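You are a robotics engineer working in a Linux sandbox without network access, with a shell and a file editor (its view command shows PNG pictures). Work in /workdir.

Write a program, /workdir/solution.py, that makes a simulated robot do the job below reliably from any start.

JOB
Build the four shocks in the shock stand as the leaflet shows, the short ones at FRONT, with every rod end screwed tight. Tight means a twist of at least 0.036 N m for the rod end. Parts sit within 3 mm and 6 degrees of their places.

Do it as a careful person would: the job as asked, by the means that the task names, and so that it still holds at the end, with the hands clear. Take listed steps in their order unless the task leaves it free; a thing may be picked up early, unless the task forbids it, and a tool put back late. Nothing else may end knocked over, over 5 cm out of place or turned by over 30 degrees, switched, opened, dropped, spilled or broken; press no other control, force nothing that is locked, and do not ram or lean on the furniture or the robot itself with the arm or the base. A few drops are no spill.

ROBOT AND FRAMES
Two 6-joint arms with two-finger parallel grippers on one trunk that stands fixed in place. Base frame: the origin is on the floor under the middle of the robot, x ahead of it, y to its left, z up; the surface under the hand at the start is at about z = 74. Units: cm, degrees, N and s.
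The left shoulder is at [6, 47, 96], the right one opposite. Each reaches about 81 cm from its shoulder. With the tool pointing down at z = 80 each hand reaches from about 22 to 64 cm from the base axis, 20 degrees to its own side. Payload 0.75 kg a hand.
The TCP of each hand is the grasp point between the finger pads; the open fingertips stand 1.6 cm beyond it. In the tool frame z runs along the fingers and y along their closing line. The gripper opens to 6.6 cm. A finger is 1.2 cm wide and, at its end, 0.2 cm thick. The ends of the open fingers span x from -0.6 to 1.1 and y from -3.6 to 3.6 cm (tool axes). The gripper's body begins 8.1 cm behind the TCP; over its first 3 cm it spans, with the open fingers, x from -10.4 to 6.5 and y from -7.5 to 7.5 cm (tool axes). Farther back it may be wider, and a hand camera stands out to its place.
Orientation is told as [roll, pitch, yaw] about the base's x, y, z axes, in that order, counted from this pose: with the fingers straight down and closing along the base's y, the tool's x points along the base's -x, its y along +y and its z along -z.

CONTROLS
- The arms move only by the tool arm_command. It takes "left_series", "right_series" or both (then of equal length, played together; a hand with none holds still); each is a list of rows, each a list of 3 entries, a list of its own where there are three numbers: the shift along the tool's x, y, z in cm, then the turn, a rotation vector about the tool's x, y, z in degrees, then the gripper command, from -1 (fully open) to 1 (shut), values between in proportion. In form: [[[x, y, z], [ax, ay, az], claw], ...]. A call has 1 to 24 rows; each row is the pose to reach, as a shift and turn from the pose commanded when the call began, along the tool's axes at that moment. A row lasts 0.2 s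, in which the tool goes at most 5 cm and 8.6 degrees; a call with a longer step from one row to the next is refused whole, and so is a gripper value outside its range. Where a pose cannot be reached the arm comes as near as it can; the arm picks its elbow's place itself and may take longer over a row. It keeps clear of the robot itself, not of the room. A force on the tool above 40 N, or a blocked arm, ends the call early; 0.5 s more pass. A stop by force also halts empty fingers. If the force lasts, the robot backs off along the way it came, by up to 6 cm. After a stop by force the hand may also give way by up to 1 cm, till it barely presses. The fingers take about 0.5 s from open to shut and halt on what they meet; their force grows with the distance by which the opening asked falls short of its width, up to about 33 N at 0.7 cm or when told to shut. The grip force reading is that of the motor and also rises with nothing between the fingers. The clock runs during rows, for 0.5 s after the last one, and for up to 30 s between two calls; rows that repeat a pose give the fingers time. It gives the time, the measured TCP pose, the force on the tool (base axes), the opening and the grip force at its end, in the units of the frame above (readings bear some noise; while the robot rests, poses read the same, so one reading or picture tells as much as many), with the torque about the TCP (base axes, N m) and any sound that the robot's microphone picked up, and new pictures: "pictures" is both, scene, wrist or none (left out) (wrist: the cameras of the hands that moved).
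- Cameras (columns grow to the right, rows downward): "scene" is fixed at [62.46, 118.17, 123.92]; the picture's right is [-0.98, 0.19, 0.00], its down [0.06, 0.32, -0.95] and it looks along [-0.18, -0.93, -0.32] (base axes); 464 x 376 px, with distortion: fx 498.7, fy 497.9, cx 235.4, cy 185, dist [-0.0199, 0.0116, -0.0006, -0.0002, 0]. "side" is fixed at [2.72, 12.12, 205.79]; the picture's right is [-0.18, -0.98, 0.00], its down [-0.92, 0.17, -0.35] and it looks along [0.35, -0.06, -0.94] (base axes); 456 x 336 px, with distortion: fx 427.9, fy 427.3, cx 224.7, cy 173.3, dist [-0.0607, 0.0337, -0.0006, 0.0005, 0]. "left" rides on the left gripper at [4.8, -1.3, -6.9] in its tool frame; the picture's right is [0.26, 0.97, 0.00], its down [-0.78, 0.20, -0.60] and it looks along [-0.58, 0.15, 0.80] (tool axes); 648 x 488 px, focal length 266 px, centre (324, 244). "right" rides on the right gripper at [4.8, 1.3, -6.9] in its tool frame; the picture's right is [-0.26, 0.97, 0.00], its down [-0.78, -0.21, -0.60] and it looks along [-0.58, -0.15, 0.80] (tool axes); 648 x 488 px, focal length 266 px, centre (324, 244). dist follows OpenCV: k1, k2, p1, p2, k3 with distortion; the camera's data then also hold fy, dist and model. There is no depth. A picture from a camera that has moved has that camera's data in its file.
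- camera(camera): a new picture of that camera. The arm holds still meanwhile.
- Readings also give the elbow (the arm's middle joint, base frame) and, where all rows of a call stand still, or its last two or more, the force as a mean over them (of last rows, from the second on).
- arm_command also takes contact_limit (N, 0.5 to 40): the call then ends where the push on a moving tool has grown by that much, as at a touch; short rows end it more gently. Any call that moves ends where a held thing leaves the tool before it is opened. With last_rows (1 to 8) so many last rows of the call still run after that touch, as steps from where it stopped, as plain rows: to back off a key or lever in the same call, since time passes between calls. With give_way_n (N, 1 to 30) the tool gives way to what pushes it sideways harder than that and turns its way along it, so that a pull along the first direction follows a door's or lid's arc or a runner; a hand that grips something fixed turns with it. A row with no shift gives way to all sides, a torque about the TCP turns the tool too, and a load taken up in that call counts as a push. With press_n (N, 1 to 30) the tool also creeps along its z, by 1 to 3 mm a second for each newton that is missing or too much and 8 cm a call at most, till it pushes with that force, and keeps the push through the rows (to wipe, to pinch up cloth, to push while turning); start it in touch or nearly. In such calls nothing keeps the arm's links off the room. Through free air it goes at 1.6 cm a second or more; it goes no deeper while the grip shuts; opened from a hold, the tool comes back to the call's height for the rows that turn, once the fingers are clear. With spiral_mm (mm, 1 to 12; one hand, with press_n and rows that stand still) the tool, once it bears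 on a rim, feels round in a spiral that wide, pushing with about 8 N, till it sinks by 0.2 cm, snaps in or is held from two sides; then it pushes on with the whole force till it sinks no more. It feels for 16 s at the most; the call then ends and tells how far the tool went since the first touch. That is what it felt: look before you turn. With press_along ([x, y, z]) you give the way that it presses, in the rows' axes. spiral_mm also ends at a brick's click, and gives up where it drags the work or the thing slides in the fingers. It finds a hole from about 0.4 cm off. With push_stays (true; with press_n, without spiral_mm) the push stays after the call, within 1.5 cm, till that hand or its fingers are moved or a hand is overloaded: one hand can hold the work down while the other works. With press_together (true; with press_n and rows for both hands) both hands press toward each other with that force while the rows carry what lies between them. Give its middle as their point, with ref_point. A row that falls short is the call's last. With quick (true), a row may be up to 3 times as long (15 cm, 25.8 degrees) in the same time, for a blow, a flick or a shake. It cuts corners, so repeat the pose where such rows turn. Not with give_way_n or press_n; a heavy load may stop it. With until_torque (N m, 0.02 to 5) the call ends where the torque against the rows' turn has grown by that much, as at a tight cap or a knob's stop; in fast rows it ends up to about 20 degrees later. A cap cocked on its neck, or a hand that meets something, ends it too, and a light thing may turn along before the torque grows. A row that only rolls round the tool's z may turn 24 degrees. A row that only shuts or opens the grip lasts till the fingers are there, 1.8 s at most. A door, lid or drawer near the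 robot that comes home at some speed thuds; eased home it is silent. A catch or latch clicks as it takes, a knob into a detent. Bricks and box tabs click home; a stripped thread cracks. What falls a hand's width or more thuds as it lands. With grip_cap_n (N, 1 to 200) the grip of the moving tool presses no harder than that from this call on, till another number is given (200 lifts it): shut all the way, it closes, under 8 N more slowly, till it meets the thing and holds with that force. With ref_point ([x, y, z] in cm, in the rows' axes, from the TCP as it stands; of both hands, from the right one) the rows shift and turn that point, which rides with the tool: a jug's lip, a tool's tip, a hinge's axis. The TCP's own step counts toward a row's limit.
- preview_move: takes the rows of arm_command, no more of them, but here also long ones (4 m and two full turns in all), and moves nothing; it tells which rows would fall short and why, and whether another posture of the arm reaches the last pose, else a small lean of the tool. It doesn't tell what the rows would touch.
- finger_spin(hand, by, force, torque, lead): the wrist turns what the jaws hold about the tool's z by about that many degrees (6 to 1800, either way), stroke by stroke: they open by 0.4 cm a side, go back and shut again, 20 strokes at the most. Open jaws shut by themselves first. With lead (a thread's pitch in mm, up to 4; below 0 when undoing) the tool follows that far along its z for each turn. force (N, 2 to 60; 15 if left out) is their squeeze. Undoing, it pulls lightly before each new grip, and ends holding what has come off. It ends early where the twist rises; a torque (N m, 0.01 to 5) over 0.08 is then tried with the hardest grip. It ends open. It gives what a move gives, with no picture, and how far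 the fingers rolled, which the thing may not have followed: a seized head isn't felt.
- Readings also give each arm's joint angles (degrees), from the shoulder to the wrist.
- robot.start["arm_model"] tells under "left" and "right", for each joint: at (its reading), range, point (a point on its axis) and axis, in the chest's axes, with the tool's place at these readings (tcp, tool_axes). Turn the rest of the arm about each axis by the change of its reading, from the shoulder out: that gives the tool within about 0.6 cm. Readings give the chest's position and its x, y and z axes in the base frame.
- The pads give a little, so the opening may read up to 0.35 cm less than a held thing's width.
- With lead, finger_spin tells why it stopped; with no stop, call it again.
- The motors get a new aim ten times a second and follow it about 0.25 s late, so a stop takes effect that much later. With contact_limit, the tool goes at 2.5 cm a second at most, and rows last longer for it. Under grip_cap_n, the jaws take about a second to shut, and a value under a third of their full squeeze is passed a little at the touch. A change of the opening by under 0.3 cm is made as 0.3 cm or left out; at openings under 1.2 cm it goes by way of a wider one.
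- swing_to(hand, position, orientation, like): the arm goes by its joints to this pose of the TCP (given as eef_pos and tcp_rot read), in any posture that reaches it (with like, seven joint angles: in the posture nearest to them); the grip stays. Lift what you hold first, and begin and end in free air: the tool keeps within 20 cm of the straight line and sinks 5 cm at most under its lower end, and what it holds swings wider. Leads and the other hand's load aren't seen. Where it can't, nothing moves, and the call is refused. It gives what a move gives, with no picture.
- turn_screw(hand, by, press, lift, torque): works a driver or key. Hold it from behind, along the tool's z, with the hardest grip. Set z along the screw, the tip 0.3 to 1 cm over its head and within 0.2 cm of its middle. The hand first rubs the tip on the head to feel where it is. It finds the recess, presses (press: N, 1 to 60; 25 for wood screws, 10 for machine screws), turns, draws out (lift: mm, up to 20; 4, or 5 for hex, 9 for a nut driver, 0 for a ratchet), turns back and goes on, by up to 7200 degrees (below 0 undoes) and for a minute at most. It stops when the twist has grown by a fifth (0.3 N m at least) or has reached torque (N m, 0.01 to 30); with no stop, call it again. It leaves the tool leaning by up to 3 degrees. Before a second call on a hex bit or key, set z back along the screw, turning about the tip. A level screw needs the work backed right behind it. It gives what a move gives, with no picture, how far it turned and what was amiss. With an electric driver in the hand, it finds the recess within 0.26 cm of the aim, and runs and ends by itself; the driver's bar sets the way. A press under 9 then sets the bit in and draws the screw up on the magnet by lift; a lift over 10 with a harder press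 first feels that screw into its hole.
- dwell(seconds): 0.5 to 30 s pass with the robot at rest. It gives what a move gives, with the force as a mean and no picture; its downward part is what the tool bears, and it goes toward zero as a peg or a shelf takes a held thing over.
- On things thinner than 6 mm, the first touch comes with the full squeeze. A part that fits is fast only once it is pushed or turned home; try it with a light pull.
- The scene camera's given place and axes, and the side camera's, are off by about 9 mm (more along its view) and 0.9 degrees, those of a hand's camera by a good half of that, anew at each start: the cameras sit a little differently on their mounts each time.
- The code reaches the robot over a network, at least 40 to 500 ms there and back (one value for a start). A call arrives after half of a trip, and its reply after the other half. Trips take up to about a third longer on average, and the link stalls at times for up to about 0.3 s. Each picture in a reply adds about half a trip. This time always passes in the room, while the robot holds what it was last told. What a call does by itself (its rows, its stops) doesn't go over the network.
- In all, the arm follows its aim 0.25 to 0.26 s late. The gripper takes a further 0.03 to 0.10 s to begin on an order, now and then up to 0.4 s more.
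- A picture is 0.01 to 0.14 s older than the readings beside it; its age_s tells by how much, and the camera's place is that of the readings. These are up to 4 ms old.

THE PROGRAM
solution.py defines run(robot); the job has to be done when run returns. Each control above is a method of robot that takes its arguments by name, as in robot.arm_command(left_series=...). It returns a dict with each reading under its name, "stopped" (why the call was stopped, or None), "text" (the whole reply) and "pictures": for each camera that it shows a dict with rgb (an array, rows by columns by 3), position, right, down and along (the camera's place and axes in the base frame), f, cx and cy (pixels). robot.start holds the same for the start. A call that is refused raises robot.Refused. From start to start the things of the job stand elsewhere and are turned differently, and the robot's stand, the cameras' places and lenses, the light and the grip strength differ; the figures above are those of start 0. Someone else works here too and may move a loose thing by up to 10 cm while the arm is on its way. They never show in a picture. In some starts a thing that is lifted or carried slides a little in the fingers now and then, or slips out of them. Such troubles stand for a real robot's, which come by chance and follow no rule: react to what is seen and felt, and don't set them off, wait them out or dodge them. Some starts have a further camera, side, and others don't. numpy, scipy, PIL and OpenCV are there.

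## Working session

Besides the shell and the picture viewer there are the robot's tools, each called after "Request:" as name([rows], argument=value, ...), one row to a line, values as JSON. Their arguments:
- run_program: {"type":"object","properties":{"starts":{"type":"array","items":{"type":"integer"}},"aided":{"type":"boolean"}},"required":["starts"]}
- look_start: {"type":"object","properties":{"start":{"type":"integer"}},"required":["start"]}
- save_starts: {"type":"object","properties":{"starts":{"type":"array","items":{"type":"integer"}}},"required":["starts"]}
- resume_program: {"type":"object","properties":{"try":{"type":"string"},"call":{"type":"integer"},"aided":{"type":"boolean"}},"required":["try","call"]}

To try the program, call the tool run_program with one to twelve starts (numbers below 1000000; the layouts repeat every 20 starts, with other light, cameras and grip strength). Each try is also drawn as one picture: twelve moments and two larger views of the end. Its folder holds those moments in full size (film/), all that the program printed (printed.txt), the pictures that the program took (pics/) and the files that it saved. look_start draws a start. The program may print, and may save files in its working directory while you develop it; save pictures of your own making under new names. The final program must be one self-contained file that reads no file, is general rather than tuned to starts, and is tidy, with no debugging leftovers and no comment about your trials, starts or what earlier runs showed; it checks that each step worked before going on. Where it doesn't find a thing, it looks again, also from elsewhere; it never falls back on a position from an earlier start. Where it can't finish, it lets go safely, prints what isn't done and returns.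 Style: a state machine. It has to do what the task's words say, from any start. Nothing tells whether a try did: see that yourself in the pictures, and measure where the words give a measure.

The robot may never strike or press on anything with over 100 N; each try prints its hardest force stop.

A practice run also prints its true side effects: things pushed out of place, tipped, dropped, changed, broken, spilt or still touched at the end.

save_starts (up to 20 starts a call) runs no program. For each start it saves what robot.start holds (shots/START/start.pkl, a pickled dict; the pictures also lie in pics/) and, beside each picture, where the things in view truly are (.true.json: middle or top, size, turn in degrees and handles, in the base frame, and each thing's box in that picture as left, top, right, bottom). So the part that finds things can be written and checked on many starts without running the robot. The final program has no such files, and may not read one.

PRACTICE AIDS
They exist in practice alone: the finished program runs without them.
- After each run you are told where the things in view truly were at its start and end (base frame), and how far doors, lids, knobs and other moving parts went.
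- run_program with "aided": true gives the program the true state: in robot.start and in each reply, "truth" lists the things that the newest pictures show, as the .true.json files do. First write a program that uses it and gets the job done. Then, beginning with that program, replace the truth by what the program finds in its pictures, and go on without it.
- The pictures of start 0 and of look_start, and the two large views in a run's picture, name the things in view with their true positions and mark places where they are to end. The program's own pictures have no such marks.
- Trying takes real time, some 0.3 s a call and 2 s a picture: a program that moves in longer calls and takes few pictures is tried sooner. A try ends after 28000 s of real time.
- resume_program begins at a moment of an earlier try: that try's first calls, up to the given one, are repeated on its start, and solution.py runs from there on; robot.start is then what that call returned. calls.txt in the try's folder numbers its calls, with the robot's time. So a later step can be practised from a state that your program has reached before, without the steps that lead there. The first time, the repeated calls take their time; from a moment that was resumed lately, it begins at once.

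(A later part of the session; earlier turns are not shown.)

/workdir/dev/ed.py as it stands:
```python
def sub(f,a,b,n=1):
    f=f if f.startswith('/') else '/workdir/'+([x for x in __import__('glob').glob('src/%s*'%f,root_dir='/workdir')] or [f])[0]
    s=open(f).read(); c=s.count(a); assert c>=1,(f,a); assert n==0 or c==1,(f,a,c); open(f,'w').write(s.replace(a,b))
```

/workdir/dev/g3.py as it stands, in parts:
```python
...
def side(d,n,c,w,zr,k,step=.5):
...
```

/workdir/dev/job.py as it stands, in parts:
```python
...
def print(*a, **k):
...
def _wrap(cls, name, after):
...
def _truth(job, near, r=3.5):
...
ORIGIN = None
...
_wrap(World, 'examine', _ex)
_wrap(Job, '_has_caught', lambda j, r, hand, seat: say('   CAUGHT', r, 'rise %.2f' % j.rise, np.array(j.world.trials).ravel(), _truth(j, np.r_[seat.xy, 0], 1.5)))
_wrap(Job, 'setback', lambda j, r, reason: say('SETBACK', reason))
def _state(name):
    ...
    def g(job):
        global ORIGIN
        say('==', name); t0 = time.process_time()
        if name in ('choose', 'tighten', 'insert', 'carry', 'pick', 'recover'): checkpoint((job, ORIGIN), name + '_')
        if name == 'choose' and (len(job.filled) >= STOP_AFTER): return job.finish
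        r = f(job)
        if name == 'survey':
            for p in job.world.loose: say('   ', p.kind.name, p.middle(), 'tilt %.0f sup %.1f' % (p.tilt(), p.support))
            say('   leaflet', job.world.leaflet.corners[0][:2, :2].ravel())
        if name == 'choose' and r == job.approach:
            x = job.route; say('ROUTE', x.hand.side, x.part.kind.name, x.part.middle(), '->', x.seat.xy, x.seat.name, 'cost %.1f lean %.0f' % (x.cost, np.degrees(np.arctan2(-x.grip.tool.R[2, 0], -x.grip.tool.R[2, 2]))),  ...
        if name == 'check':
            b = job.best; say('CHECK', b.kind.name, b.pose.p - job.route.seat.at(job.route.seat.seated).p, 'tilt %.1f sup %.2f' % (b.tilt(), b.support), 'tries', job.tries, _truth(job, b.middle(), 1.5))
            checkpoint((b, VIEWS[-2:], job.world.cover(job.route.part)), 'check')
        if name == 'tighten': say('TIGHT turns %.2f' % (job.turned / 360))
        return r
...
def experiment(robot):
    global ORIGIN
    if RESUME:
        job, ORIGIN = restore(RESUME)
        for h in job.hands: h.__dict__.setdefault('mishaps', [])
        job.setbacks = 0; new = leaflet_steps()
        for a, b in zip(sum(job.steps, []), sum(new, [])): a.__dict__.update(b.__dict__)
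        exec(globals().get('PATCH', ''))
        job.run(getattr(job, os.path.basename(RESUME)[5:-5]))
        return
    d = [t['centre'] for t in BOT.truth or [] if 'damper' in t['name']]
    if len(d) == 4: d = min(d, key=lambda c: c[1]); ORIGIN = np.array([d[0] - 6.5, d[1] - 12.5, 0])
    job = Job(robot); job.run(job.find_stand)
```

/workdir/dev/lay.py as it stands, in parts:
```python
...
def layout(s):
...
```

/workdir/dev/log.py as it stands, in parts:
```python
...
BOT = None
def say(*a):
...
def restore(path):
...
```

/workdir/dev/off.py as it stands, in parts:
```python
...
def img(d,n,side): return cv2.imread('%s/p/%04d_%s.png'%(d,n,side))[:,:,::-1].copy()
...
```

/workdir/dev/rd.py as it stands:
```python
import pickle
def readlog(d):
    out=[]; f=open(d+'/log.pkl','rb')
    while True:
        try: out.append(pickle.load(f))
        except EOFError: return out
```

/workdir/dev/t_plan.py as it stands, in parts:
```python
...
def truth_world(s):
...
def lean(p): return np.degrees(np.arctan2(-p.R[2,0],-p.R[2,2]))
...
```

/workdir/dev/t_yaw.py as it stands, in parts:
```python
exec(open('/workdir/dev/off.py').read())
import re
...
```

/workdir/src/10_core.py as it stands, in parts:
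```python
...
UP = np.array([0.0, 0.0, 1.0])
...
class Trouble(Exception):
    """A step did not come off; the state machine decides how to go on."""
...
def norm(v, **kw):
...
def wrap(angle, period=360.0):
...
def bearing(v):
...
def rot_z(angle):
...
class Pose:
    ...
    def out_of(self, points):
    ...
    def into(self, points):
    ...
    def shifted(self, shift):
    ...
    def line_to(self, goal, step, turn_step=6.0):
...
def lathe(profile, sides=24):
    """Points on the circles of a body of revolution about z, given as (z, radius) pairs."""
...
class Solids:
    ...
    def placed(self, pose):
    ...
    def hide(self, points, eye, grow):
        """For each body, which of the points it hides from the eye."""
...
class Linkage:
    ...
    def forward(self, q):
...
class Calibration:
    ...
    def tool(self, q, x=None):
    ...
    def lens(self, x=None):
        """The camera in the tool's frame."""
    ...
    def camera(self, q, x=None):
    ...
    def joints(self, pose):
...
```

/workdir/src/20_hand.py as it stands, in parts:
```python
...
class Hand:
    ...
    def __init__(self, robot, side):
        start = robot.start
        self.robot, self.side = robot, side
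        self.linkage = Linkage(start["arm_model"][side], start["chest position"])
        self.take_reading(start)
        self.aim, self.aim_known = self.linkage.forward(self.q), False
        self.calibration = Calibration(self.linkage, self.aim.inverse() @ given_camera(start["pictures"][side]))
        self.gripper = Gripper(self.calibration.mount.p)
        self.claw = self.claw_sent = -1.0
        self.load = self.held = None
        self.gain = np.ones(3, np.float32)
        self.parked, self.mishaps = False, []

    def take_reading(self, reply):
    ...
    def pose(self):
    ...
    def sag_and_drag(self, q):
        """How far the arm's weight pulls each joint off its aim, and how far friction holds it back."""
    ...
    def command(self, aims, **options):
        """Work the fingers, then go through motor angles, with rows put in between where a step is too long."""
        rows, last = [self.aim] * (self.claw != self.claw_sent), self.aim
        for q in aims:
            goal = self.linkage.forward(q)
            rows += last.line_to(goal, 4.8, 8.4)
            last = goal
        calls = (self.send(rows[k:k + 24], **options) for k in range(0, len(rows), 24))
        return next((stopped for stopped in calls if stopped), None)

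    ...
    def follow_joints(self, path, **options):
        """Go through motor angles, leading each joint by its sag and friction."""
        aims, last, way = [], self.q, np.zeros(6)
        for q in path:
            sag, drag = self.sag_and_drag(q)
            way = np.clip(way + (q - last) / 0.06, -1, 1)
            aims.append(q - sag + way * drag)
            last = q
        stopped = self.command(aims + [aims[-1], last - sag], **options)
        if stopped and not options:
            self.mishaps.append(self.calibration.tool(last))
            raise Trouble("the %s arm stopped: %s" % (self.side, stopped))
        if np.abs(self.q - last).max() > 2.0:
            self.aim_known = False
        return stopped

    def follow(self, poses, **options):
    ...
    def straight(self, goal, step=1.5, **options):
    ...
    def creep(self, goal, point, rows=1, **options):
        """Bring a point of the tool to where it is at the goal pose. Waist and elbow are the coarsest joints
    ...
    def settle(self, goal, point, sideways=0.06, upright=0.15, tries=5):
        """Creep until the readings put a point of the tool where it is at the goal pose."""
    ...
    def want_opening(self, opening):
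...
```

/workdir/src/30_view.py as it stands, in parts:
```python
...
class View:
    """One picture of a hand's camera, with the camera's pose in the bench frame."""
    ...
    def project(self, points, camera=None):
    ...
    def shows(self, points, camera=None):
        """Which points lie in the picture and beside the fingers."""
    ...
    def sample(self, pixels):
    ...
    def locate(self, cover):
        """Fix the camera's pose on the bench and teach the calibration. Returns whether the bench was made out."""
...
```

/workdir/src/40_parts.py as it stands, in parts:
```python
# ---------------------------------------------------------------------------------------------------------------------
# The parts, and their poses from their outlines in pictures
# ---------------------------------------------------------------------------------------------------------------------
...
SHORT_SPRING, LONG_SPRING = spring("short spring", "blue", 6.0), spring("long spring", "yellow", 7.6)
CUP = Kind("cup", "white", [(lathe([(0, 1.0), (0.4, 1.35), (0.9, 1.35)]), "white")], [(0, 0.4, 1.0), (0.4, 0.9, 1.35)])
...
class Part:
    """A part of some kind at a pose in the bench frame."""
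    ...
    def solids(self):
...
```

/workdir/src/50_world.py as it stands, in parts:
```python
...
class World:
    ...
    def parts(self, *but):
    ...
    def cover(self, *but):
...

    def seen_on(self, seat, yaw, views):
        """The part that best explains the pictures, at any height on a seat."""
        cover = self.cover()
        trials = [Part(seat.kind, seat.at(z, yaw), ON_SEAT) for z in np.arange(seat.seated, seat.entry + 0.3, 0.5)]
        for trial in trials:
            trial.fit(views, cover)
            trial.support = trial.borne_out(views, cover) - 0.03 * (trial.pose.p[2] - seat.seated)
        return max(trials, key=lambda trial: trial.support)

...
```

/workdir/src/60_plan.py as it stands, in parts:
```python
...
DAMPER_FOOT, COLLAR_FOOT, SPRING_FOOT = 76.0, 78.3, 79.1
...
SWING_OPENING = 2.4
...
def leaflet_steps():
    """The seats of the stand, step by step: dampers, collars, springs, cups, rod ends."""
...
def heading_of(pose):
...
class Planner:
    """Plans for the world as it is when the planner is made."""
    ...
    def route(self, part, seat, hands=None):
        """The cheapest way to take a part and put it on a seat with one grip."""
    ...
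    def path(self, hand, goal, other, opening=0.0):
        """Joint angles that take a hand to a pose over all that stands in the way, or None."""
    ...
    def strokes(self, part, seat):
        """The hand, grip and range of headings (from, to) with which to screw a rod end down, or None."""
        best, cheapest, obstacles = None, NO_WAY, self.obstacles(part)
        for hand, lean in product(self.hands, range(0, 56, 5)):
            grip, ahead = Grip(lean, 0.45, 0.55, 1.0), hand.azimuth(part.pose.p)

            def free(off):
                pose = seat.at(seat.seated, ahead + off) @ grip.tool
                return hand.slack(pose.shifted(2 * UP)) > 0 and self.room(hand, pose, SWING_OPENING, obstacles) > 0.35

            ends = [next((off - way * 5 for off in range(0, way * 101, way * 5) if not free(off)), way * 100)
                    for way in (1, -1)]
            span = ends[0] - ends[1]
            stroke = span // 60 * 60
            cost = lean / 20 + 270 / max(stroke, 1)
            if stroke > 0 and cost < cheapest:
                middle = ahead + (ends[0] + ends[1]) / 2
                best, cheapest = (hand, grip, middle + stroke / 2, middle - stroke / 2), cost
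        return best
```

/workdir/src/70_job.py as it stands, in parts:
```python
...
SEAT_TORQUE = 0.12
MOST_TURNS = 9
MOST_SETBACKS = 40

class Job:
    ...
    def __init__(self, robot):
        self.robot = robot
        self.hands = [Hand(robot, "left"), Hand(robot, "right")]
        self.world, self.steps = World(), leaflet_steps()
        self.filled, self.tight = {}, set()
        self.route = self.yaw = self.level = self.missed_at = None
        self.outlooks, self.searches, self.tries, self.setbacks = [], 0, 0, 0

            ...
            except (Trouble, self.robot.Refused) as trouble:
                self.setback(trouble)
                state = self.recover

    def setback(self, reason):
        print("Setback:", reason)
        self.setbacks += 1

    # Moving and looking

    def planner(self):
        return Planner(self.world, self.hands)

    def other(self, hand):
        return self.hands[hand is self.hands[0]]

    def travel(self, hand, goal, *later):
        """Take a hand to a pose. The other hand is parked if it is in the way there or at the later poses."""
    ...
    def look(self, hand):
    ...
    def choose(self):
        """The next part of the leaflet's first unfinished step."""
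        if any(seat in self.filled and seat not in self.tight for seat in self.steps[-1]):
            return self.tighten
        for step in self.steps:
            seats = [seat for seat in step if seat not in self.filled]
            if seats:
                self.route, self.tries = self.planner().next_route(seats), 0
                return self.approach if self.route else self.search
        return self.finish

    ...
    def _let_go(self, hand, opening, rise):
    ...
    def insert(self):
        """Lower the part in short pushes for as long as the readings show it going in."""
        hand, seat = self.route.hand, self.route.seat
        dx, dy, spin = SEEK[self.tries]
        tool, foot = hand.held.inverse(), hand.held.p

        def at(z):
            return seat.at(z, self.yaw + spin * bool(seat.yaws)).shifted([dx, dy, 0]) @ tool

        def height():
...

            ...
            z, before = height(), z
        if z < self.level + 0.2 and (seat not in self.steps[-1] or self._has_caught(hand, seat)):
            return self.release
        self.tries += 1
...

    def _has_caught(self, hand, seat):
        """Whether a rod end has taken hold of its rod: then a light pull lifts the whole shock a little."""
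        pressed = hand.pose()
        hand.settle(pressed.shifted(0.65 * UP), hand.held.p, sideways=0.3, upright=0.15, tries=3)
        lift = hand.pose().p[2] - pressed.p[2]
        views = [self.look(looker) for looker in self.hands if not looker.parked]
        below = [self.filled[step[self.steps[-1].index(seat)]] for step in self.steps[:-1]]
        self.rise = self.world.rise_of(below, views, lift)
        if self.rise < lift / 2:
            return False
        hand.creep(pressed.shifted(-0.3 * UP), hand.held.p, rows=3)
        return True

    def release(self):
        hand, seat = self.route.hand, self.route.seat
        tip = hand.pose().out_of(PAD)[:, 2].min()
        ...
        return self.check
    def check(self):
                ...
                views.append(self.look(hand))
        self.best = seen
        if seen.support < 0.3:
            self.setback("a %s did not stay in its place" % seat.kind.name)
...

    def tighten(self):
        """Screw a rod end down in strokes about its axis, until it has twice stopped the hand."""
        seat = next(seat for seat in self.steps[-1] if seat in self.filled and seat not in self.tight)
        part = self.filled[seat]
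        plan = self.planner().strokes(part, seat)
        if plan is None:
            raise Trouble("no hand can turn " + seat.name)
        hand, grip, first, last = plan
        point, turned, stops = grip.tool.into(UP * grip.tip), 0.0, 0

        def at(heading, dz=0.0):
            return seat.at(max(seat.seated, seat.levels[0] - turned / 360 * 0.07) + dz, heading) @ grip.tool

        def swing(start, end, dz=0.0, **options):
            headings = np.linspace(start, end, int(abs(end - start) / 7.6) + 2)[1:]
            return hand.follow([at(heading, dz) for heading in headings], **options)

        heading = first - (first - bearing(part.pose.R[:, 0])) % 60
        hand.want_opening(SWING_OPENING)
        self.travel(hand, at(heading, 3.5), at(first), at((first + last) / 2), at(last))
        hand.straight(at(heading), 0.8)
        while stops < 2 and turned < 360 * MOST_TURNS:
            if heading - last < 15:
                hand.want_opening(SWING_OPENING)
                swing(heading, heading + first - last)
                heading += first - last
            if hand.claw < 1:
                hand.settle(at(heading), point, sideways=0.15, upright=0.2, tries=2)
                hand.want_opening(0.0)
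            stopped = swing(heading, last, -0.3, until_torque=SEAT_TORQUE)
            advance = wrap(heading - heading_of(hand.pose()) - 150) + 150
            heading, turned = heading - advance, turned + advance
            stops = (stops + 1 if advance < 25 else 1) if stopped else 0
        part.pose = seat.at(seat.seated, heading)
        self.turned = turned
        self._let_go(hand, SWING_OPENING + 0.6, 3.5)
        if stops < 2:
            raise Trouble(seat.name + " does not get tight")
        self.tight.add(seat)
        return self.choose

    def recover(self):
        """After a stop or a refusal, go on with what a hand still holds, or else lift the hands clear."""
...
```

```bash
cd /workdir; cat > /tmp/a.py <<'E'
exec(open('/workdir/dev/off.py').read())
D='/workdir/runs/014_start0'
L={n:(name,kw,rep) for n,name,kw,rep in readlog(D)}
def view_at(job,n):
    name,kw,rep=L[n]; side=kw['camera']; h=job.hands[side=='right']
    for k in range(n,0,-1):
        if k in L and L[k][0]!='camera':
            for hh in job.hands: hh.take_reading(L[k][2])
            break
    pic=dict(rep['pictures'][side],rgb=img(D,n,side)); o=job.other(h)
    v=View(h,pic,o.gripper.solids(round(o.opening,1)).placed(o.pose())); v.locate(job.world.parts()); return v
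def rise_of(stack,before,after,cover):
    low,high=stack[1].pose.p[2],stack[-1].pose.p[2]+CUP.height
    axis=np.r_[stack[0].pose.p[:2],0]
    out=[]
    for old,new in zip(before,after):
        toward=bearing(new.camera.p-axis)
        P=np.array([axis+rot_z(toward+a)[:,0]*1.28+z*UP for a in range(-70,71,14) for z in np.arange(low,high,0.08)])
        P=P[old.shows(P)&new.shows(P)&new.shows(P+UP)&~cover.hide(P,new.camera.p,0.2).any(0)]
        if len(P)<50: out.append(None); continue
        ref=old.sample(old.project(P)[None])
        e=[min(np.abs(new.sample(new.project(P+r*UP+s*rot_z(toward)[:,1])[None])-ref).mean() for s in np.arange(-.2,.21,.05)) for r in np.arange(-.1,1.01,.1)]
        out.append((len(P),np.array(e).round(0)))
    return out
for c,ns in (('0448',((454,455),(459,460))),('0542',((549,550),(554,555)))):
    p,views,cov=restore(D+'/ck/%s_load.pkl'%c); job,o=restore(D+'/ck/%s_insert_.pkl'%c)
    seat=job.route.seat; stack=[job.filled[step[job.steps[-1].index(seat)]] for step in job.steps[:-1]]
    for pair in ns:
        after=[view_at(job,n) for n in pair]
        before=[[v for v in views if v.hand.side==a.hand.side][0] for a in after]
        for r,a in zip(rise_of(stack,before,after,job.world.cover(*stack)),after): print(c,pair,a.hand.side,r)
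E
python3 /tmp/a.py
```

```text
0448 (454, 455) left (945, array([24., 20., 13., 11., 17., 22., 25., 26., 28., 27., 26., 27.], dtype=float32))
0448 (454, 455) right (1232, array([11.,  9.,  8.,  7.,  8., 10., 12., 13., 14., 14., 14., 15.], dtype=float32))
0448 (459, 460) left (945, array([11., 12., 19., 24., 26., 27., 28., 27., 25., 28., 31., 33.], dtype=float32))
0448 (459, 460) right (1232, array([12., 11.,  9.,  8.,  9., 10., 11., 13., 14., 15., 15., 15.], dtype=float32))
0542 (549, 550) left (722, array([27., 29., 29., 29., 26., 20., 13., 17., 24., 28., 29., 31.], dtype=float32))
0542 (549, 550) right (1232, array([36., 36., 35., 35., 34., 33., 32., 31., 30., 29., 29., 29.], dtype=float32))
0542 (554, 555) left (720, array([18., 10., 20., 27., 30., 31., 32., 31., 28., 28., 33., 36.], dtype=float32))
0542 (554, 555) right (1232, array([32., 31., 29., 27., 26., 26., 26., 26., 27., 28., 28., 29.], dtype=float32))
```

```bash
cd /workdir; cat > /tmp/e.py <<'E'
exec(open('/workdir/dev/ed.py').read())
sub('20','''            self.aim, self.aim_known = self.linkage.forward(self.q), False
        return stopped

    def command''','''            self.aim, self.aim_known = self.linkage.forward(self.q - self.sag_and_drag(self.q)[0]), False
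        return stopped

    def command''')
sub('20','''        rows, last = [self.aim] * (self.claw != self.claw_sent), self.aim
        for q in aims:
            goal = self.linkage.forward(q)
            rows += last.line_to(goal, 4.8, 8.4)''','''        rows, last, pace = [self.aim] * (self.claw != self.claw_sent), self.aim, 3 if options.get("quick") else 1
        for q in aims:
            goal = self.linkage.forward(q)
            rows += last.line_to(goal, 4.8 * pace, 8.4 * pace)''')
sub('20','if stopped and not options:','if stopped and "until_torque" not in options:')
s=open('src/50_world.py').read()
a=s.index('    def rise_of('); b=s.index('    def seen_on(')
s=s[:a]+'''    def rise_on(self, seat, old, new):
        """By how much the shock under a seat has risen from one picture to the next; None if it is out of sight."""
        cover = self.cover(*[part for part in self.mounted if norm(part.pose.p[:2] - seat.xy) < 1])
        facing = seat.at(0.0, bearing(new.camera.p[:2] - seat.xy))
        coils = lathe([(z, LONG_SPRING.radius) for z in np.arange(SPRING_FOOT, seat.seated - 0.4, 0.08)])
        P = facing.out_of(coils[coils[:, 0] > 0.3])
        P = P[old.shows(P) & new.shows(P) & new.shows(P + UP) & ~cover.hide(P, new.camera.p, 0.2).any(0)]
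        if len(P) < 80:
            return None
        colours = old.sample(old.project(P)[None])
        shifts = product(np.arange(-0.2, 0.21, 0.05), np.arange(-0.1, 1.01, 0.05))
        return min((np.abs(new.sample(new.project(P + facing.R @ [0, y, z])[None]) - colours).mean(), z) for y, z in shifts)[1]

'''+s[b:]
open('src/50_world.py','w').write(s)

s=open('src/70_job.py').read()
a=s.index('    def _has_caught('); b=s.index('    def release(')
s=s[:a]+'''    def _has_caught(self, hand, seat):
        """Whether a rod end has taken hold of its rod: then a light pull lifts the whole shock a little."""
        observer, pressed, lift = self.other(hand), hand.pose(), 0.0
        before = self.look(observer)
        for pull in (0.6, 0.75, 0.9, 1.1):
            if lift < 0.35:
                hand.creep(pressed.shifted(pull * UP), hand.held.p, rows=2)
                lift = hand.pose().p[2] - pressed.p[2]
        rise = self.world.rise_on(seat, before, self.look(observer))
        if rise is not None and rise < lift / 3:
            return False
        hand.creep(pressed.shifted(-0.3 * UP), hand.held.p, rows=3)
        return True

'''+s[b:]
a=s.index('    def tighten('); b=s.index('    def recover(')
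s=s[:a]+'''    def tighten(self):
        """Screw a rod end down until the twist stops the hand. It is tight once a fresh grip is stopped at once."""
        seat = self.slack_rod_ends()[0]
        self.turns[seat].append(0.0)
        plan = self.planner().strokes(self.filled[seat], seat)
        if plan is None:
            raise Trouble("no hand can turn " + seat.name)
        hand, grip, first, last = plan
        turns, point = self.turns[seat], grip.tool.into(UP * grip.tip)

        def at(heading, dz=0.0):
            return seat.at(max(seat.seated, seat.levels[0] - sum(turns) * THREAD) + dz, heading) @ grip.tool

        def swing(start, end, step, dz=0.0, **options):
            headings = np.linspace(start, end, int(abs(end - start) / step) + 2)[1:]
            return hand.follow([at(heading, dz) for heading in headings], **options)

        hand.want_opening(SWING_OPENING)
        self.travel(hand, at(first, 3.5), *[at(heading) for heading in np.linspace(first, last, 5)])
        hand.straight(at(first), 0.8)
        while True:
            hand.settle(at(first), point, sideways=0.2, upright=0.3, tries=2)
            hand.want_opening(0.0)
            stopped = swing(first, last, 7.6, -0.3, until_torque=SEAT_TORQUE)
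            advance = wrap(first - heading_of(hand.pose()) - 150) + 150
            turns[-1] += advance / 360
            gone = hand.opening < 0.4
            if stopped or gone or sum(turns) > MOST_TURNS:
                break
            hand.want_opening(SWING_OPENING)
            swing(last, first, np.clip(3.5 / norm(grip.tool.R[:2, 2] + 1e-3), 7.6, 17.0), quick=True)
        if stopped:
            # The twist has turned the damper to one side of its slot.
            swing(first - advance, first - advance + SLOT_PLAY, 4.0)
        self._let_go(hand, SWING_OPENING + 0.6, 3.5)
        if gone:
            self.setback(seat.name + " has come off")
            self.world.mounted.remove(self.filled.pop(seat))
            self.missed_at, self.turns[seat] = np.r_[seat.xy, 0.0], []
        elif stopped and len(turns) > 1 and turns[-1] < 0.2 and sum(turns) > LEAST_TURNS:
            self.tight.add(seat)
        return self.choose

'''+s[b:]
open('src/70_job.py','w').write(s)
sub('70','''MOST_TURNS = 9
''','''THREAD = 0.07
LEAST_TURNS, MOST_TURNS = 2.5, 11
SLOT_PLAY = 8.0
''')
sub('70','''        self.filled, self.tight = {}, set()
''','''        self.filled, self.tight, self.turns = {}, set(), {seat: [] for seat in self.steps[-1]}
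''')
sub('70','''        if any(seat in self.filled and seat not in self.tight for seat in self.steps[-1]):
            return self.tighten''','''        if self.slack_rod_ends():
            return self.tighten''')
sub('70','''    # Moving and looking
''','''    def slack_rod_ends(self):
        """The seats whose rod ends are on and still worth turning."""
        return [seat for seat, turns in self.turns.items()
                if seat in self.filled and seat not in self.tight and len(turns) < 12 and sum(turns) <= MOST_TURNS]

    # Moving and looking
''')
sub('70','''        if z < self.level + 0.2 and (seat not in self.steps[-1] or self._has_caught(hand, seat)):
            return self.release''','''        if z < self.level + 0.4 and self._has_caught(hand, seat) if seat in self.turns else z < self.level + 0.2:
            return self.release''')
sub('60','''            span = ends[0] - ends[1]
            stroke = span // 60 * 60
            cost = lean / 20 + 270 / max(stroke, 1)
            if stroke > 0 and cost < cheapest:
                middle = ahead + (ends[0] + ends[1]) / 2
                best, cheapest = (hand, grip, middle + stroke / 2, middle - stroke / 2), cost
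''','''            first, last = ahead + ends[0] - 5, ahead + ends[1] + 5
            cost = lean / 20 + 270 / max(first - last, 1)
            if first - last > 20 and cost < cheapest:
                best, cheapest = (hand, grip, first, last), cost
''')
sub('/workdir/dev/job.py','''_wrap(Job, '_has_caught', lambda j, r, hand, seat: say('   CAUGHT', r, 'rise %.2f' % j.rise, np.array(j.world.trials).ravel(), _truth(j, np.r_[seat.xy, 0], 1.5)))''','''_wrap(Job, '_has_caught', lambda j, r, hand, seat: say('   CAUGHT', r, _truth(j, np.r_[seat.xy, 0], 1.5)))
_wrap(World, 'rise_on', lambda w, r, *a: say('   rise', r))
_wrap(World, 'seen_on', lambda w, r, *a: globals().__setitem__('SEEN', r))''')
sub('/workdir/dev/job.py','b = job.best;','b = SEEN;')
sub('/workdir/dev/job.py',"""say('TIGHT turns %.2f' % (job.turned / 360))""","""
            say('TIGHT', [np.array(t) for t in job.turns.values()], len(job.tight))
            if BOT.truth:
                BOT.camera(camera='scene'); say('   TRUE', ['%s y%s t%s' % (np.array(t['centre']) - ORIGIN, t['yaw'], t['tilt']) for t in BOT.truth if 'damper' in t['name']])""")
sub('/workdir/dev/job.py',"""        job.setbacks = 0;""","""        job.__dict__.setdefault('turns', {s: [] for s in job.steps[-1]})
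        job.setbacks = 0;""")
sub('70','        self.best = seen\n','')
E
python3 /tmp/e.py && python3 build.py dev/job.py RESUME='"/workdir/runs/013_start0/ck/0424_choose_.pkl"' SETBACKS=4 STOP_AFTER=19; ls runs/013_start0/ck | tail -30 | head -3; ls runs/013_start0/ck | grep 0424; grep -n "STOP_AFTER" dev/job.py
```

```text
2097 lines
0542_insert_.pkl
0542_load.pkl
0545_carry_.pkl
0424_check.pkl
0424_choose_.pkl
2:STOP_AFTER = globals().get('STOP_AFTER', 99); RESUME = globals().get('RESUME')
47:        if name == 'choose' and (len(job.filled) >= STOP_AFTER): return job.finish
```

Request:
resume_program(try="013_start0", call=424, aided=true)

```text
start 0: the program ran to its end; ended at 1573 s after 207 calls; force stops 0; side effects: none; picture: runs/015_start0/film.png
truly, at the start (base frame, cm): short damper middle [51.5, 16.2, 80.4], turned -90.0 degrees; spring collar middle [35.0, 35.7, 74.4], turned -95.0 degrees; short spring middle [57.3, -14.5, 77.0], turned 55.0 degrees; spring cup middle [33.5, 6.9, 75.3], turned -90.0 degrees; short damper middle [51.5, 27.2, 80.4], turned -65.0 degrees; spring collar middle [33.5, 20.4, 75.3], turned -90.0 degrees; short spring middle [37.5, -22.5, 77.9], turned 45.0 degrees; spring cup middle [30.0, 1.3, 75.3], turned 36.0 degrees; long damper middle [51.5, 10.7, 81.2], turned -110.0 degrees; spring collar middle [33.5, 14.6, 75.3], turned -90.0 degrees; long spring middle [38.8, -27.4, 78.7], turned 71.0 degrees; spring cup middle [39.6, -16.2, 75.3], turned 1.0 degrees; long damper middle [51.5, 21.7, 81.2], turned -80.0 degrees; spring collar middle [42.5, 39.4, 74.4], turned -126.0 degrees; long spring middle [46.7, -30.3, 78.7], turned -114.0 degrees; spring cup middle [42.7, -20.5, 75.3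], turned -87.0 degrees
truly, at the end (base frame, cm): short damper middle [45.2, 5.5, 81.2], turned -90.0 degrees; spring collar middle [45.2, -4.1, 78.7], turned 139.0 degrees; short spring middle [45.1, 5.5, 82.1], turned 69.0 degrees; spring cup middle [45.0, 0.7, 85.1], turned -81.0 degrees; short damper middle [45.0, 0.7, 81.2], turned -89.0 degrees; spring collar middle [45.2, 5.5, 78.7], turned -90.0 degrees; short spring middle [45.0, 0.7, 82.1], turned 94.0 degrees; spring cup middle [45.1, 5.5, 85.1], turned 50.0 degrees; long damper middle [45.1, -4.2, 82.0], turned -92.0 degrees; spring collar middle [45.0, -9.0, 78.7], turned -94.0 degrees; long spring middle [45.0, -8.9, 82.9], turned 85.0 degrees; spring cup middle [45.1, -4.1, 86.7], turned 11.0 degrees; long damper middle [45.0, -9.0, 82.0], turned -91.0 degrees; spring collar middle [45.1, 0.6, 78.7], turned -150.0 degrees; long spring middle [45.1, -4.1, 82.9], turned -102.0 degrees; spring cup middle [45.0, -9.0, 86.7], turned -77.0 degrees
Not done: the rod end of shock 2 is not in place; the rod end of shock 1 is not tight
```

```bash
cd /workdir; grep -E "ROUTE|CHECK|CAUGHT|rise|TIGHT|TRUE|SETBACK|stopped|end;|Error|== tighten" runs/015_start0/log.txt | cut -c1-250
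```

```text
[424 892] ROUTE right rod end [-11.51 -23.05  76.2 ] -> [ 0.  -2.4] the rod end of shock 3 cost 0.2 lean 10 cpu 0.6
[445 938]    rise 0.30000000000000004
[446 940]    CAUGHT True ['spring collar [ 0.1 -2.3 78.7] y171.0 t0', 'long damper [ 0.1 -2.3 82. ] y-90.0 t0', 'spring cup [ 0.1 -2.3 86.8] y32.0 t0', 'long spring [ 0.1 -2.3 82.9] y-83.0 t0']
[450 944] CHECK rod end [0.06 0.05 0.33] tilt 0.4 sup 0.88 tries 0 ['spring collar [ 0.1 -2.3 78.7] y171.0 t0', 'long damper [ 0.1 -2.3 82. ] y-90.0 t0', 'spring cup [ 0.1 -2.4 86.7] y32.0 t0', 'long spring [ 0.1 -2.4 82.9] y-83.0 t0']
[450 944] == tighten
[498 1179] stopped: stopped in row 19 (right hand): the torque grew by the amount asked; the commanded pose is now the measured one
[501 1184] TIGHT [array([], dtype=float64), array([], dtype=float64), array([7.72]), array([], dtype=float64)] 0
[502 1184]    TRUE ['[ 0.   7.2 81.2] y-91.0 t0', '[ 0.   2.5 81.2] y-89.0 t0', '[ 0.  -2.4 82. ] y-92.0 t0', '[ 0.  -7.2 82. ] y-90.0 t0']
[502 1184] == tighten
[507 1199] stopped: stopped in row 5 (right hand): the torque grew by the amount asked; the commanded pose is now the measured one
[510 1204] TIGHT [array([], dtype=float64), array([], dtype=float64), array([7.72, 0.05]), array([], dtype=float64)] 1
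[511 1204]    TRUE ['[ 0.   7.2 81.2] y-91.0 t0', '[ 0.   2.5 81.2] y-89.0 t0', '[ 0.1 -2.4 82. ] y-92.0 t0', '[ 0.  -7.2 82. ] y-90.0 t0']
[511 1204] ROUTE right rod end [-11.5  -27.52  76.2 ] -> [ 0.  -7.2] the rod end of shock 4 cost 0.4 lean 5 cpu 0.5
[535 1251]    rise 0.35
[536 1253]    CAUGHT True ['spring collar [ 0.1 -7.1 78.7] y-79.0 t1', 'long spring [ 0.1 -7.  82.9] y91.0 t1', 'long damper [ 0.1 -7.1 82. ] y-90.0 t1', 'spring cup [ 0.1 -7.  86.8] y-73.0 t1']
[540 1257] CHECK rod end [0.1  0.04 0.32] tilt 0.6 sup 0.89 tries 0 ['spring collar [ 0.1 -7.1 78.7] y-79.0 t0', 'long spring [ 0.1 -7.  82.9] y91.0 t0', 'long damper [ 0.1 -7.1 82. ] y-90.0 t0', 'spring cup [ 0.1 -7.1 86.7] y-73.0 t0']
[540 1257] == tighten
[592 1493] stopped: stopped in row 16 (right hand): the torque grew by the amount asked; the commanded pose is now the measured one
[595 1498] TIGHT [array([], dtype=float64), array([], dtype=float64), array([7.72, 0.05]), array([7.66])] 1
[596 1498]    TRUE ['[ 0.1  7.2 81.2] y-91.0 t0', '[ 0.   2.5 81.2] y-89.0 t0', '[ 0.1 -2.4 82. ] y-92.0 t0', '[ 0.1 -7.2 82. ] y-92.0 t0']
[596 1498] == tighten
[600 1512] stopped: stopped in row 6 (right hand): the torque grew by the amount asked; the commanded pose is now the measured one
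[603 1517] TIGHT [array([], dtype=float64), array([], dtype=float64), array([7.72, 0.05]), array([7.66, 0.08])] 2
[604 1517]    TRUE ['[ 0.1  7.2 81.2] y-91.0 t0', '[ 0.   2.5 81.2] y-89.0 t0', '[ 0.1 -2.4 82. ] y-92.0 t0', '[ 0.  -7.2 82. ] y-91.0 t0']
[604 1517] ROUTE right rod end [-11.53 -14.02  76.2 ] -> [0.  7.2] the rod end of shock 1 cost 1.3 lean 30 cpu 0.2
[624 1557]    rise 0.5000000000000001
[625 1559]    CAUGHT True ['short damper [ 0.2  7.3 81.2] y-90.0 t0', 'short spring [ 0.1  7.3 82.1] y69.0 t0', 'spring collar [ 0.2  7.3 78.7] y-90.0 t0', 'spring cup [ 0.1  7.3 85.2] y50.0 t0']
[629 1562] CHECK rod end [0.11 0.08 0.21] tilt 0.1 sup 0.89 tries 0 ['short damper [ 0.2  7.3 81.2] y-90.0 t0', 'short spring [ 0.1  7.3 82.1] y69.0 t0', 'spring collar [ 0.2  7.3 78.7] y-90.0 t0', 'spring cup [ 0.1  7.3 85.1] y50.0 t0']
[631 1573] end; real 2492 s, cpu 10 s
```

```bash
cd /workdir; awk '/== tighten/{f=1} f' runs/015_start0/log.txt | cut -c1-200 | head -24; python3 - <<'E'
import os,glob
fs=sorted(glob.glob('/workdir/runs/015_start0/ck/*'),key=os.path.getmtime)
t0=os.path.getmtime(fs[0])
print([(os.path.basename(f)[:9],int(os.path.getmtime(f)-t0)) for f in fs if 'choose' in f or 'tighten' in f])
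E
```

```text
[450 944] == tighten
[451 949]    move l 15 to [ -5.77  48.9  103.96] miss [ 0.    0.06 -0.02] dq [-0.18  0.02  0.01  0.11 -0.02 -0.29] F [1.2, 0.2, 0.0] T [-0.02, 0.09, -0.05] op 6.57 0.0 
[452 954]    move r 17 to [-0.07 -2.27 93.43] miss [ 0.06  0.12 -0.6 ] dq [-0.03  0.6   0.03  0.22 -0.45  0.08] F [12.4, 10.7, 1.8] T [0.0, 0.1, -0.01] op 2.37 0.2 
[453 956]    move r 4 to [-0.07 -2.27 89.93] miss [-0.02  0.03 -0.26] dq [ 0.    0.14  0.25  0.1  -0.33 -0.04] F [2.8, 1.3, -1.0] T [0.07, -0.01, 0.02] op 2.37 0.1 
[453 956]    settled r [-0.02  0.03 -0.26] [ 0.03  0.11 -0.01]
[454 962]    move r 19 to [ 0.13 -2.45 89.63] miss [0.01 0.01 0.02] dq [ 0.01  0.25 -0.5  -0.02  0.4  -0.04] F [0.8, 0.1, 0.0] T [-0.01, 0.06, 0.08] op 1.2 33.2 
[455 966]    move r 9 to [-0.07 -2.27 89.91] miss [-0.07  0.09  0.07] dq [ 0.09  0.06 -0.23  0.07  0.16  0.16] F [-0.7, 0.2, 0.2] T [-0.08, 0.0, -0.08] op 2.4 0.1 
[455 966]    settled r [-0.07  0.09  0.07] [ 0.05  0.06 -0.04]
[456 972]    move r 19 to [ 0.13 -2.45 89.61] miss [ 0.14 -0.06  0.33] dq [-0.12 -0.16 -0.3  -0.09  0.22 -0.27] F [4.2, 4.6, 1.8] T [-0.12, 0.11, 0.05] op 1.02 33.3 
[457 976]    move r 9 to [-0.07 -2.27 89.88] miss [ 0.09 -0.01  0.01] dq [-0.11  0.38 -0.72  0.1   0.47  0.18] F [-1.0, -1.4, -0.9] T [0.01, -0.04, 0.02] op 2.43 0.0 
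[457 976]    settled r [ 0.09 -0.01  0.01] [-0.03  0.19 -0.21]
[458 982]    move r 19 to [ 0.13 -2.45 89.58] miss [ 0.09 -0.    0.28] dq [-0.01  0.23 -0.95 -0.18  0.77 -0.09] F [-2.9, -4.7, 0.5] T [-0.02, 0.07, 0.09] op 1.02 32.8 
[459 985]    move r 9 to [-0.07 -2.27 89.85] miss [ 0.05 -0.02  0.37] dq [-0.08 -0.08 -0.55  0.11  0.55  0.37] F [-11.2, -10.8, -2.2] T [0.1, -0.04, -0.02] op 2.43 0.0 
[460 987]    move r 1 to [-0.06 -2.27 89.85] miss [-0.04  0.04  0.07] dq [ 0.01 -0.02 -0.08  0.15  0.08 -0.06] F [-4.9, -4.9, -1.6] T [0.0, -0.1, -0.06] op 2.43 0.1 
[460 987]    settled r [-0.04  0.05  0.07] [0.14 0.39 0.11]
[461 994]    move r 19 to [ 0.13 -2.45 89.55] miss [ 0.13 -0.    0.37] dq [ 0.    0.1  -0.87 -0.31  0.65 -0.19] F [-3.2, -4.1, -0.3] T [-0.08, -0.09, -0.02] op 1.23 32.3 
[462 998]    move r 9 to [-0.07 -2.27 89.82] miss [ 0.02  0.14 -0.1 ] dq [ 0.05  0.61 -0.97  0.09  0.49  0.17] F [-1.7, -0.8, -1.1] T [0.0, -0.12, -0.09] op 2.43 0.1 
[462 998]    settled r [ 0.02  0.14 -0.1 ] [-0.04  0.18 -0.04]
[463 1005]    move r 19 to [ 0.13 -2.45 89.52] miss [-0.02 -0.02  0.19] dq [ 0.05 -0.18 -0.01 -0.12  0.17 -0.18] F [-7.3, -8.6, -0.9] T [0.02, -0.17, 0.02] op 1.11 32.4 
[464 1008]    move r 9 to [-0.07 -2.27 89.8 ] miss [-0.03  0.25  0.09] dq [ 0.17  0.28 -0.68  0.08  0.16  0.24] F [7.0, 7.7, 1.5] T [-0.13, 0.04, -0.08] op 2.43 0.0 
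[465 1010]    move r 1 to [-0.07 -2.26 89.8 ] miss [0.03 0.11 0.34] dq [-0.01  0.1  -0.81  0.18  0.51 -0.06] F [-10.1, -9.7, -1.8] T [0.08, -0.07, -0.01] op 2.43 0.2 
[466 1012]    move r 1 to [-0.06 -2.25 89.8 ] miss [0.03 0.03 0.51] dq [ 0.   -0.11 -0.76  0.01  0.68  0.15] F [-3.1, -2.7, 0.1] T [-0.03, 0.09, 0.06] op 2.43 0.2 
[466 1012]    settled r [0.03 0.04 0.51] [-0.56 -0.03  0.02]
[467 1019]    move r 19 to [ 0.13 -2.45 89.5 ] miss [0.16 0.03 0.71] dq [-0.06 -0.33 -0.7  -0.1   0.46 -0.3 ] F [-1.8, -2.2, 2.8] T [-0.16, 0.1, 0.07] op 0.57 33.1 
[('0424_choo', 0), ('0450_choo', 123), ('0450_tigh', 123), ('0502_choo', 1128), ('0502_tigh', 1128), ('0511_choo', 1170), ('0540_choo', 1300), ('0540_tigh', 1300), ('0596_choo', 2334), ('0596_tigh', 2334), ('0604_choo', 2378), ('0629_choo', 2481)]
```

```bash
cd /workdir; cat dev/t_plan.py dev/lay.py
```

```text
exec(open('/workdir/dev/off.py').read())
def truth_world(s):
    o,T=layout(s); W=World()
    for t in T:
        if 'damper' in t['name']: continue
        kind=[k for k in KINDS if k.name in t['name']][0]
        R=rot_z(t['yaw']+(90 if t['tilt']>80 else 0))@rot_y(t['tilt']) if t['tilt']>1 else np.eye(3)
        c=np.array(t['centre'])-o
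        if t['tilt']<1: c[2]=(74.9 if c[2]-kind.height/2>74.5 else 74)+kind.height/2
        if t['tilt']>80: c[2]=75.28
        if 1<t['tilt']<80:
            R=min((rot_z(a)@rot_y(t['tilt']) for a in range(0,360,90)),key=lambda R:-FLOOR.gap((kind.points-kind.middle)@R.T+c)-(abs(c[0]+16)<1)*-R[0,2]-(c[1]>32)*R[1,2])
        W.loose.append(Part(kind,Pose(c-R@kind.middle,R)))
    for k in range(4):
        W.loose.append(Part(DAMPERS[1-k%2],Pose(RACK_HOLES[k],rot_z(90))))
        c=np.array([-11.5,-14-4.5*k,74.9])
        while W.cover().gap(c[None]+UP*.5)<1.5: c[0]+=.5
        W.loose.append(Part(ROD_END,Pose(c,rot_z(90))))
    for p in W.loose: p.support=3
    W.leaflet=tent(Pose([17.2,0,74],np.eye(3)),-22,22)
    rb=start_of(s); H=[Hand(rb,'left'),Hand(rb,'right')]
    for h in H: h.calibration.guess_bench(o[:2],0); h.q=PARKED.copy()
    return W,H
def lean(p): return np.degrees(np.arctan2(-p.R[2,0],-p.R[2,2]))
if __name__=='__main__':
  for s in map(int,sys.argv[1:]):
    W,H=truth_world(s); print('layout',s,layout(s)[0]); 
    for seats in leaflet_steps():
        while seats:
            t0=time.time(); P=Planner(W,H); r=P.next_route(seats)
            if not r: print('   NO ROUTE',[x.name for x in seats],[p.middle() for p in W.loose if p.kind in [x.kind for x in seats]]); break
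            h=r.hand; o=H[1-H.index(h)]; held=r.grip.tool.inverse(); c,yaw,level=P.place(h,r.part,held,r.grip.width,r.seat)
            t1=time.time(); low=r.seat.at(level,yaw)@r.grip.tool; h.q=h.joints(backed_off(r.pose)); h.load,h.held,h.opening=r.part,held,r.grip.width; h.want_opening(0)
            hov=r.seat.at(r.seat.clear,yaw)@r.grip.tool; path=P.path(h,hov,Solids()); h.q=h.joints(hov)
            w=P.watch(o,h,low)
            ws='none' if w is None else 'same' if norm(w.p-o.pose().p)<.01 else '%.0f' %norm((w@o.calibration.lens()).p-(hov@held).p)
            if w: o.q=o.joints(w)
            msg='   %-5s %-12s %s -> %5.1f%s cost %.1f phi %3.0f pick(lean %3.0f hd %4.0f op %.1f) place(hd %4.0f fall %.1f) rows %s watch %s  %.1f+%.1fs'%(h.side,r.part.kind.name,r.part.middle()[:2].round(0),r.seat.xy[1],'' if r.seat.name else ' RELAY',r.cost,lean(r.grip.tool),lean(r.pose),wrap(heading_of(r.pose)-h.azimuth(r.pose.p)),r.opening,wrap(heading_of(low)-h.azimuth(low.p)),level-r.seat.seated,path and len(path),ws,t1-t0,time.time()-t1)
            h.load=None; h.opening=6.6; r.part.pose=r.seat.at(r.seat.seated,yaw)
            if r.seat.name: W.loose.remove(r.part); W.mounted.append(r.part); seats.remove(r.seat)
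            if r.part.kind is ROD_END and r.seat.name:
                t0=time.time(); st=Planner(W,H).strokes(r.part,r.seat); msg+='  SCREW '+('NONE' if not st else '%s lean %.0f stroke %.0f %.1fs'%(st[0].side,lean(st[1].tool),st[2]-st[3],time.time()-t0))
            print(msg)
import json,glob,numpy as np
def layout(s):
    T=[]
    for f in glob.glob(f'/workdir/shots/{s}/pics/*.true.json'):
        for t in json.load(open(f))['things']:
            if not any(np.allclose(t['centre'],u['centre']) and t['name']==u['name'] for u in T): T.append(t)
    d=min([t['centre'] for t in T if 'damper' in t['name']],key=lambda c:c[1])
    o=np.array([d[0]-6.5,d[1]-12.5,0])
    return o,T
if __name__=='__main__':
    for s in range(20):
        o,T=layout(s)
        print(s,o[:2],len(T))
        for k in ('collar','short spring','long spring','cup'):
            print('    ',k,' '.join('(%.1f,%.1f,%.1f%s)'%(*(np.array(t['centre'])-o), ' t%d y%d'%(t['tilt'],t['yaw']) if t['tilt']>1 else '') for t in T if k in t['name']))
```

```bash
cd /workdir; python3 - <<'E'
exec(open('/workdir/dev/ed.py').read())
sub('/workdir/dev/t_plan.py',"""            ws='none' if w is None else 'same' if norm(w.p-o.pose().p)<.01 else '%.0f' %norm((w@o.calibration.lens()).p-(hov@held).p)
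            if w: o.q=o.joints(w)""","""            if w: o.q=w[-1]
            ws='none' if w is None else 'same' if not w else '%.0f' %norm(o.calibration.camera(o.q).p-(hov@held).p)""")
E
cat > dev/t_str.py <<'E'
__name__='x'; exec(open('/workdir/dev/t_plan.py').read())
for s in map(int,sys.argv[1:]):
    W,H=truth_world(s); W.loose=[]; steps=leaflet_steps()
    for st in steps:
        for seat in st: W.mounted.append(Part(seat.kind,seat.at(seat.seated)))
    out=[]
    for seat,part in zip(steps[-1],W.mounted[-4:]):
        st=Planner(W,H).strokes(part,seat); out.append('NONE' if not st else '%s %2.0f/%3.0f'%(st[0].side[0],lean(st[1].tool),st[2]-st[3]))
    print(s,layout(s)[0][:2],out)
E
python3 dev/t_str.py $(seq 0 19)
```

```text
0 [45.  -1.8] ['l  0/190', 'l 20/110', 'r 10/130', 'r  0/190']
1 [45.  -1.8] ['l  0/190', 'l 20/110', 'r 10/130', 'r  0/190']
2 [ 50.  -21.8] ['r  0/190', 'r  0/190', 'r  0/190', 'r  0/190']
3 [ 45.  -16.8] ['r  0/190', 'r  0/190', 'r  0/190', 'r  0/190']
4 [45.  -6.8] ['l 25/120', 'r  5/140', 'r  0/190', 'r  0/190']
5 [45.  -6.8] ['l 25/120', 'r  5/140', 'r  0/190', 'r  0/190']
6 [ 50.  -16.8] ['r  5/140', 'r  0/190', 'r  0/190', 'r  0/190']
7 [45.  -6.8] ['l 25/120', 'r  5/140', 'r  0/190', 'r  0/190']
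8 [ 50.  -21.8] ['r  0/190', 'r  0/190', 'r  0/190', 'r  0/190']
9 [45.  -6.8] ['l 25/120', 'r  5/140', 'r  0/190', 'r  0/190']
10 [50.  -1.8] ['l 20/110', 'l 25/ 70', 'r 25/100', 'r 15/140']
11 [45.  -6.8] ['l 25/120', 'r  5/140', 'r  0/190', 'r  0/190']
12 [ 50.  -11.8] ['r 20/100', 'r  5/130', 'r  0/190', 'r  0/190']
13 [45.  -6.8] ['l 25/120', 'r  5/140', 'r  0/190', 'r  0/190']
14 [45.  -6.8] ['l 25/120', 'r  5/140', 'r  0/190', 'r  0/190']
15 [50.  -1.8] ['l 20/110', 'l 25/ 70', 'r 25/100', 'r 15/140']
16 [45.  -6.8] ['l 25/120', 'r  5/140', 'r  0/190', 'r  0/190']
17 [45.  -6.8] ['l 25/120', 'r  5/140', 'r  0/190', 'r  0/190']
18 [45.  -6.8] ['l 25/120', 'r  5/140', 'r  0/190', 'r  0/190']
19 [ 50.  -11.8] ['r 20/100', 'r  5/130', 'r  0/190', 'r  0/190']
```

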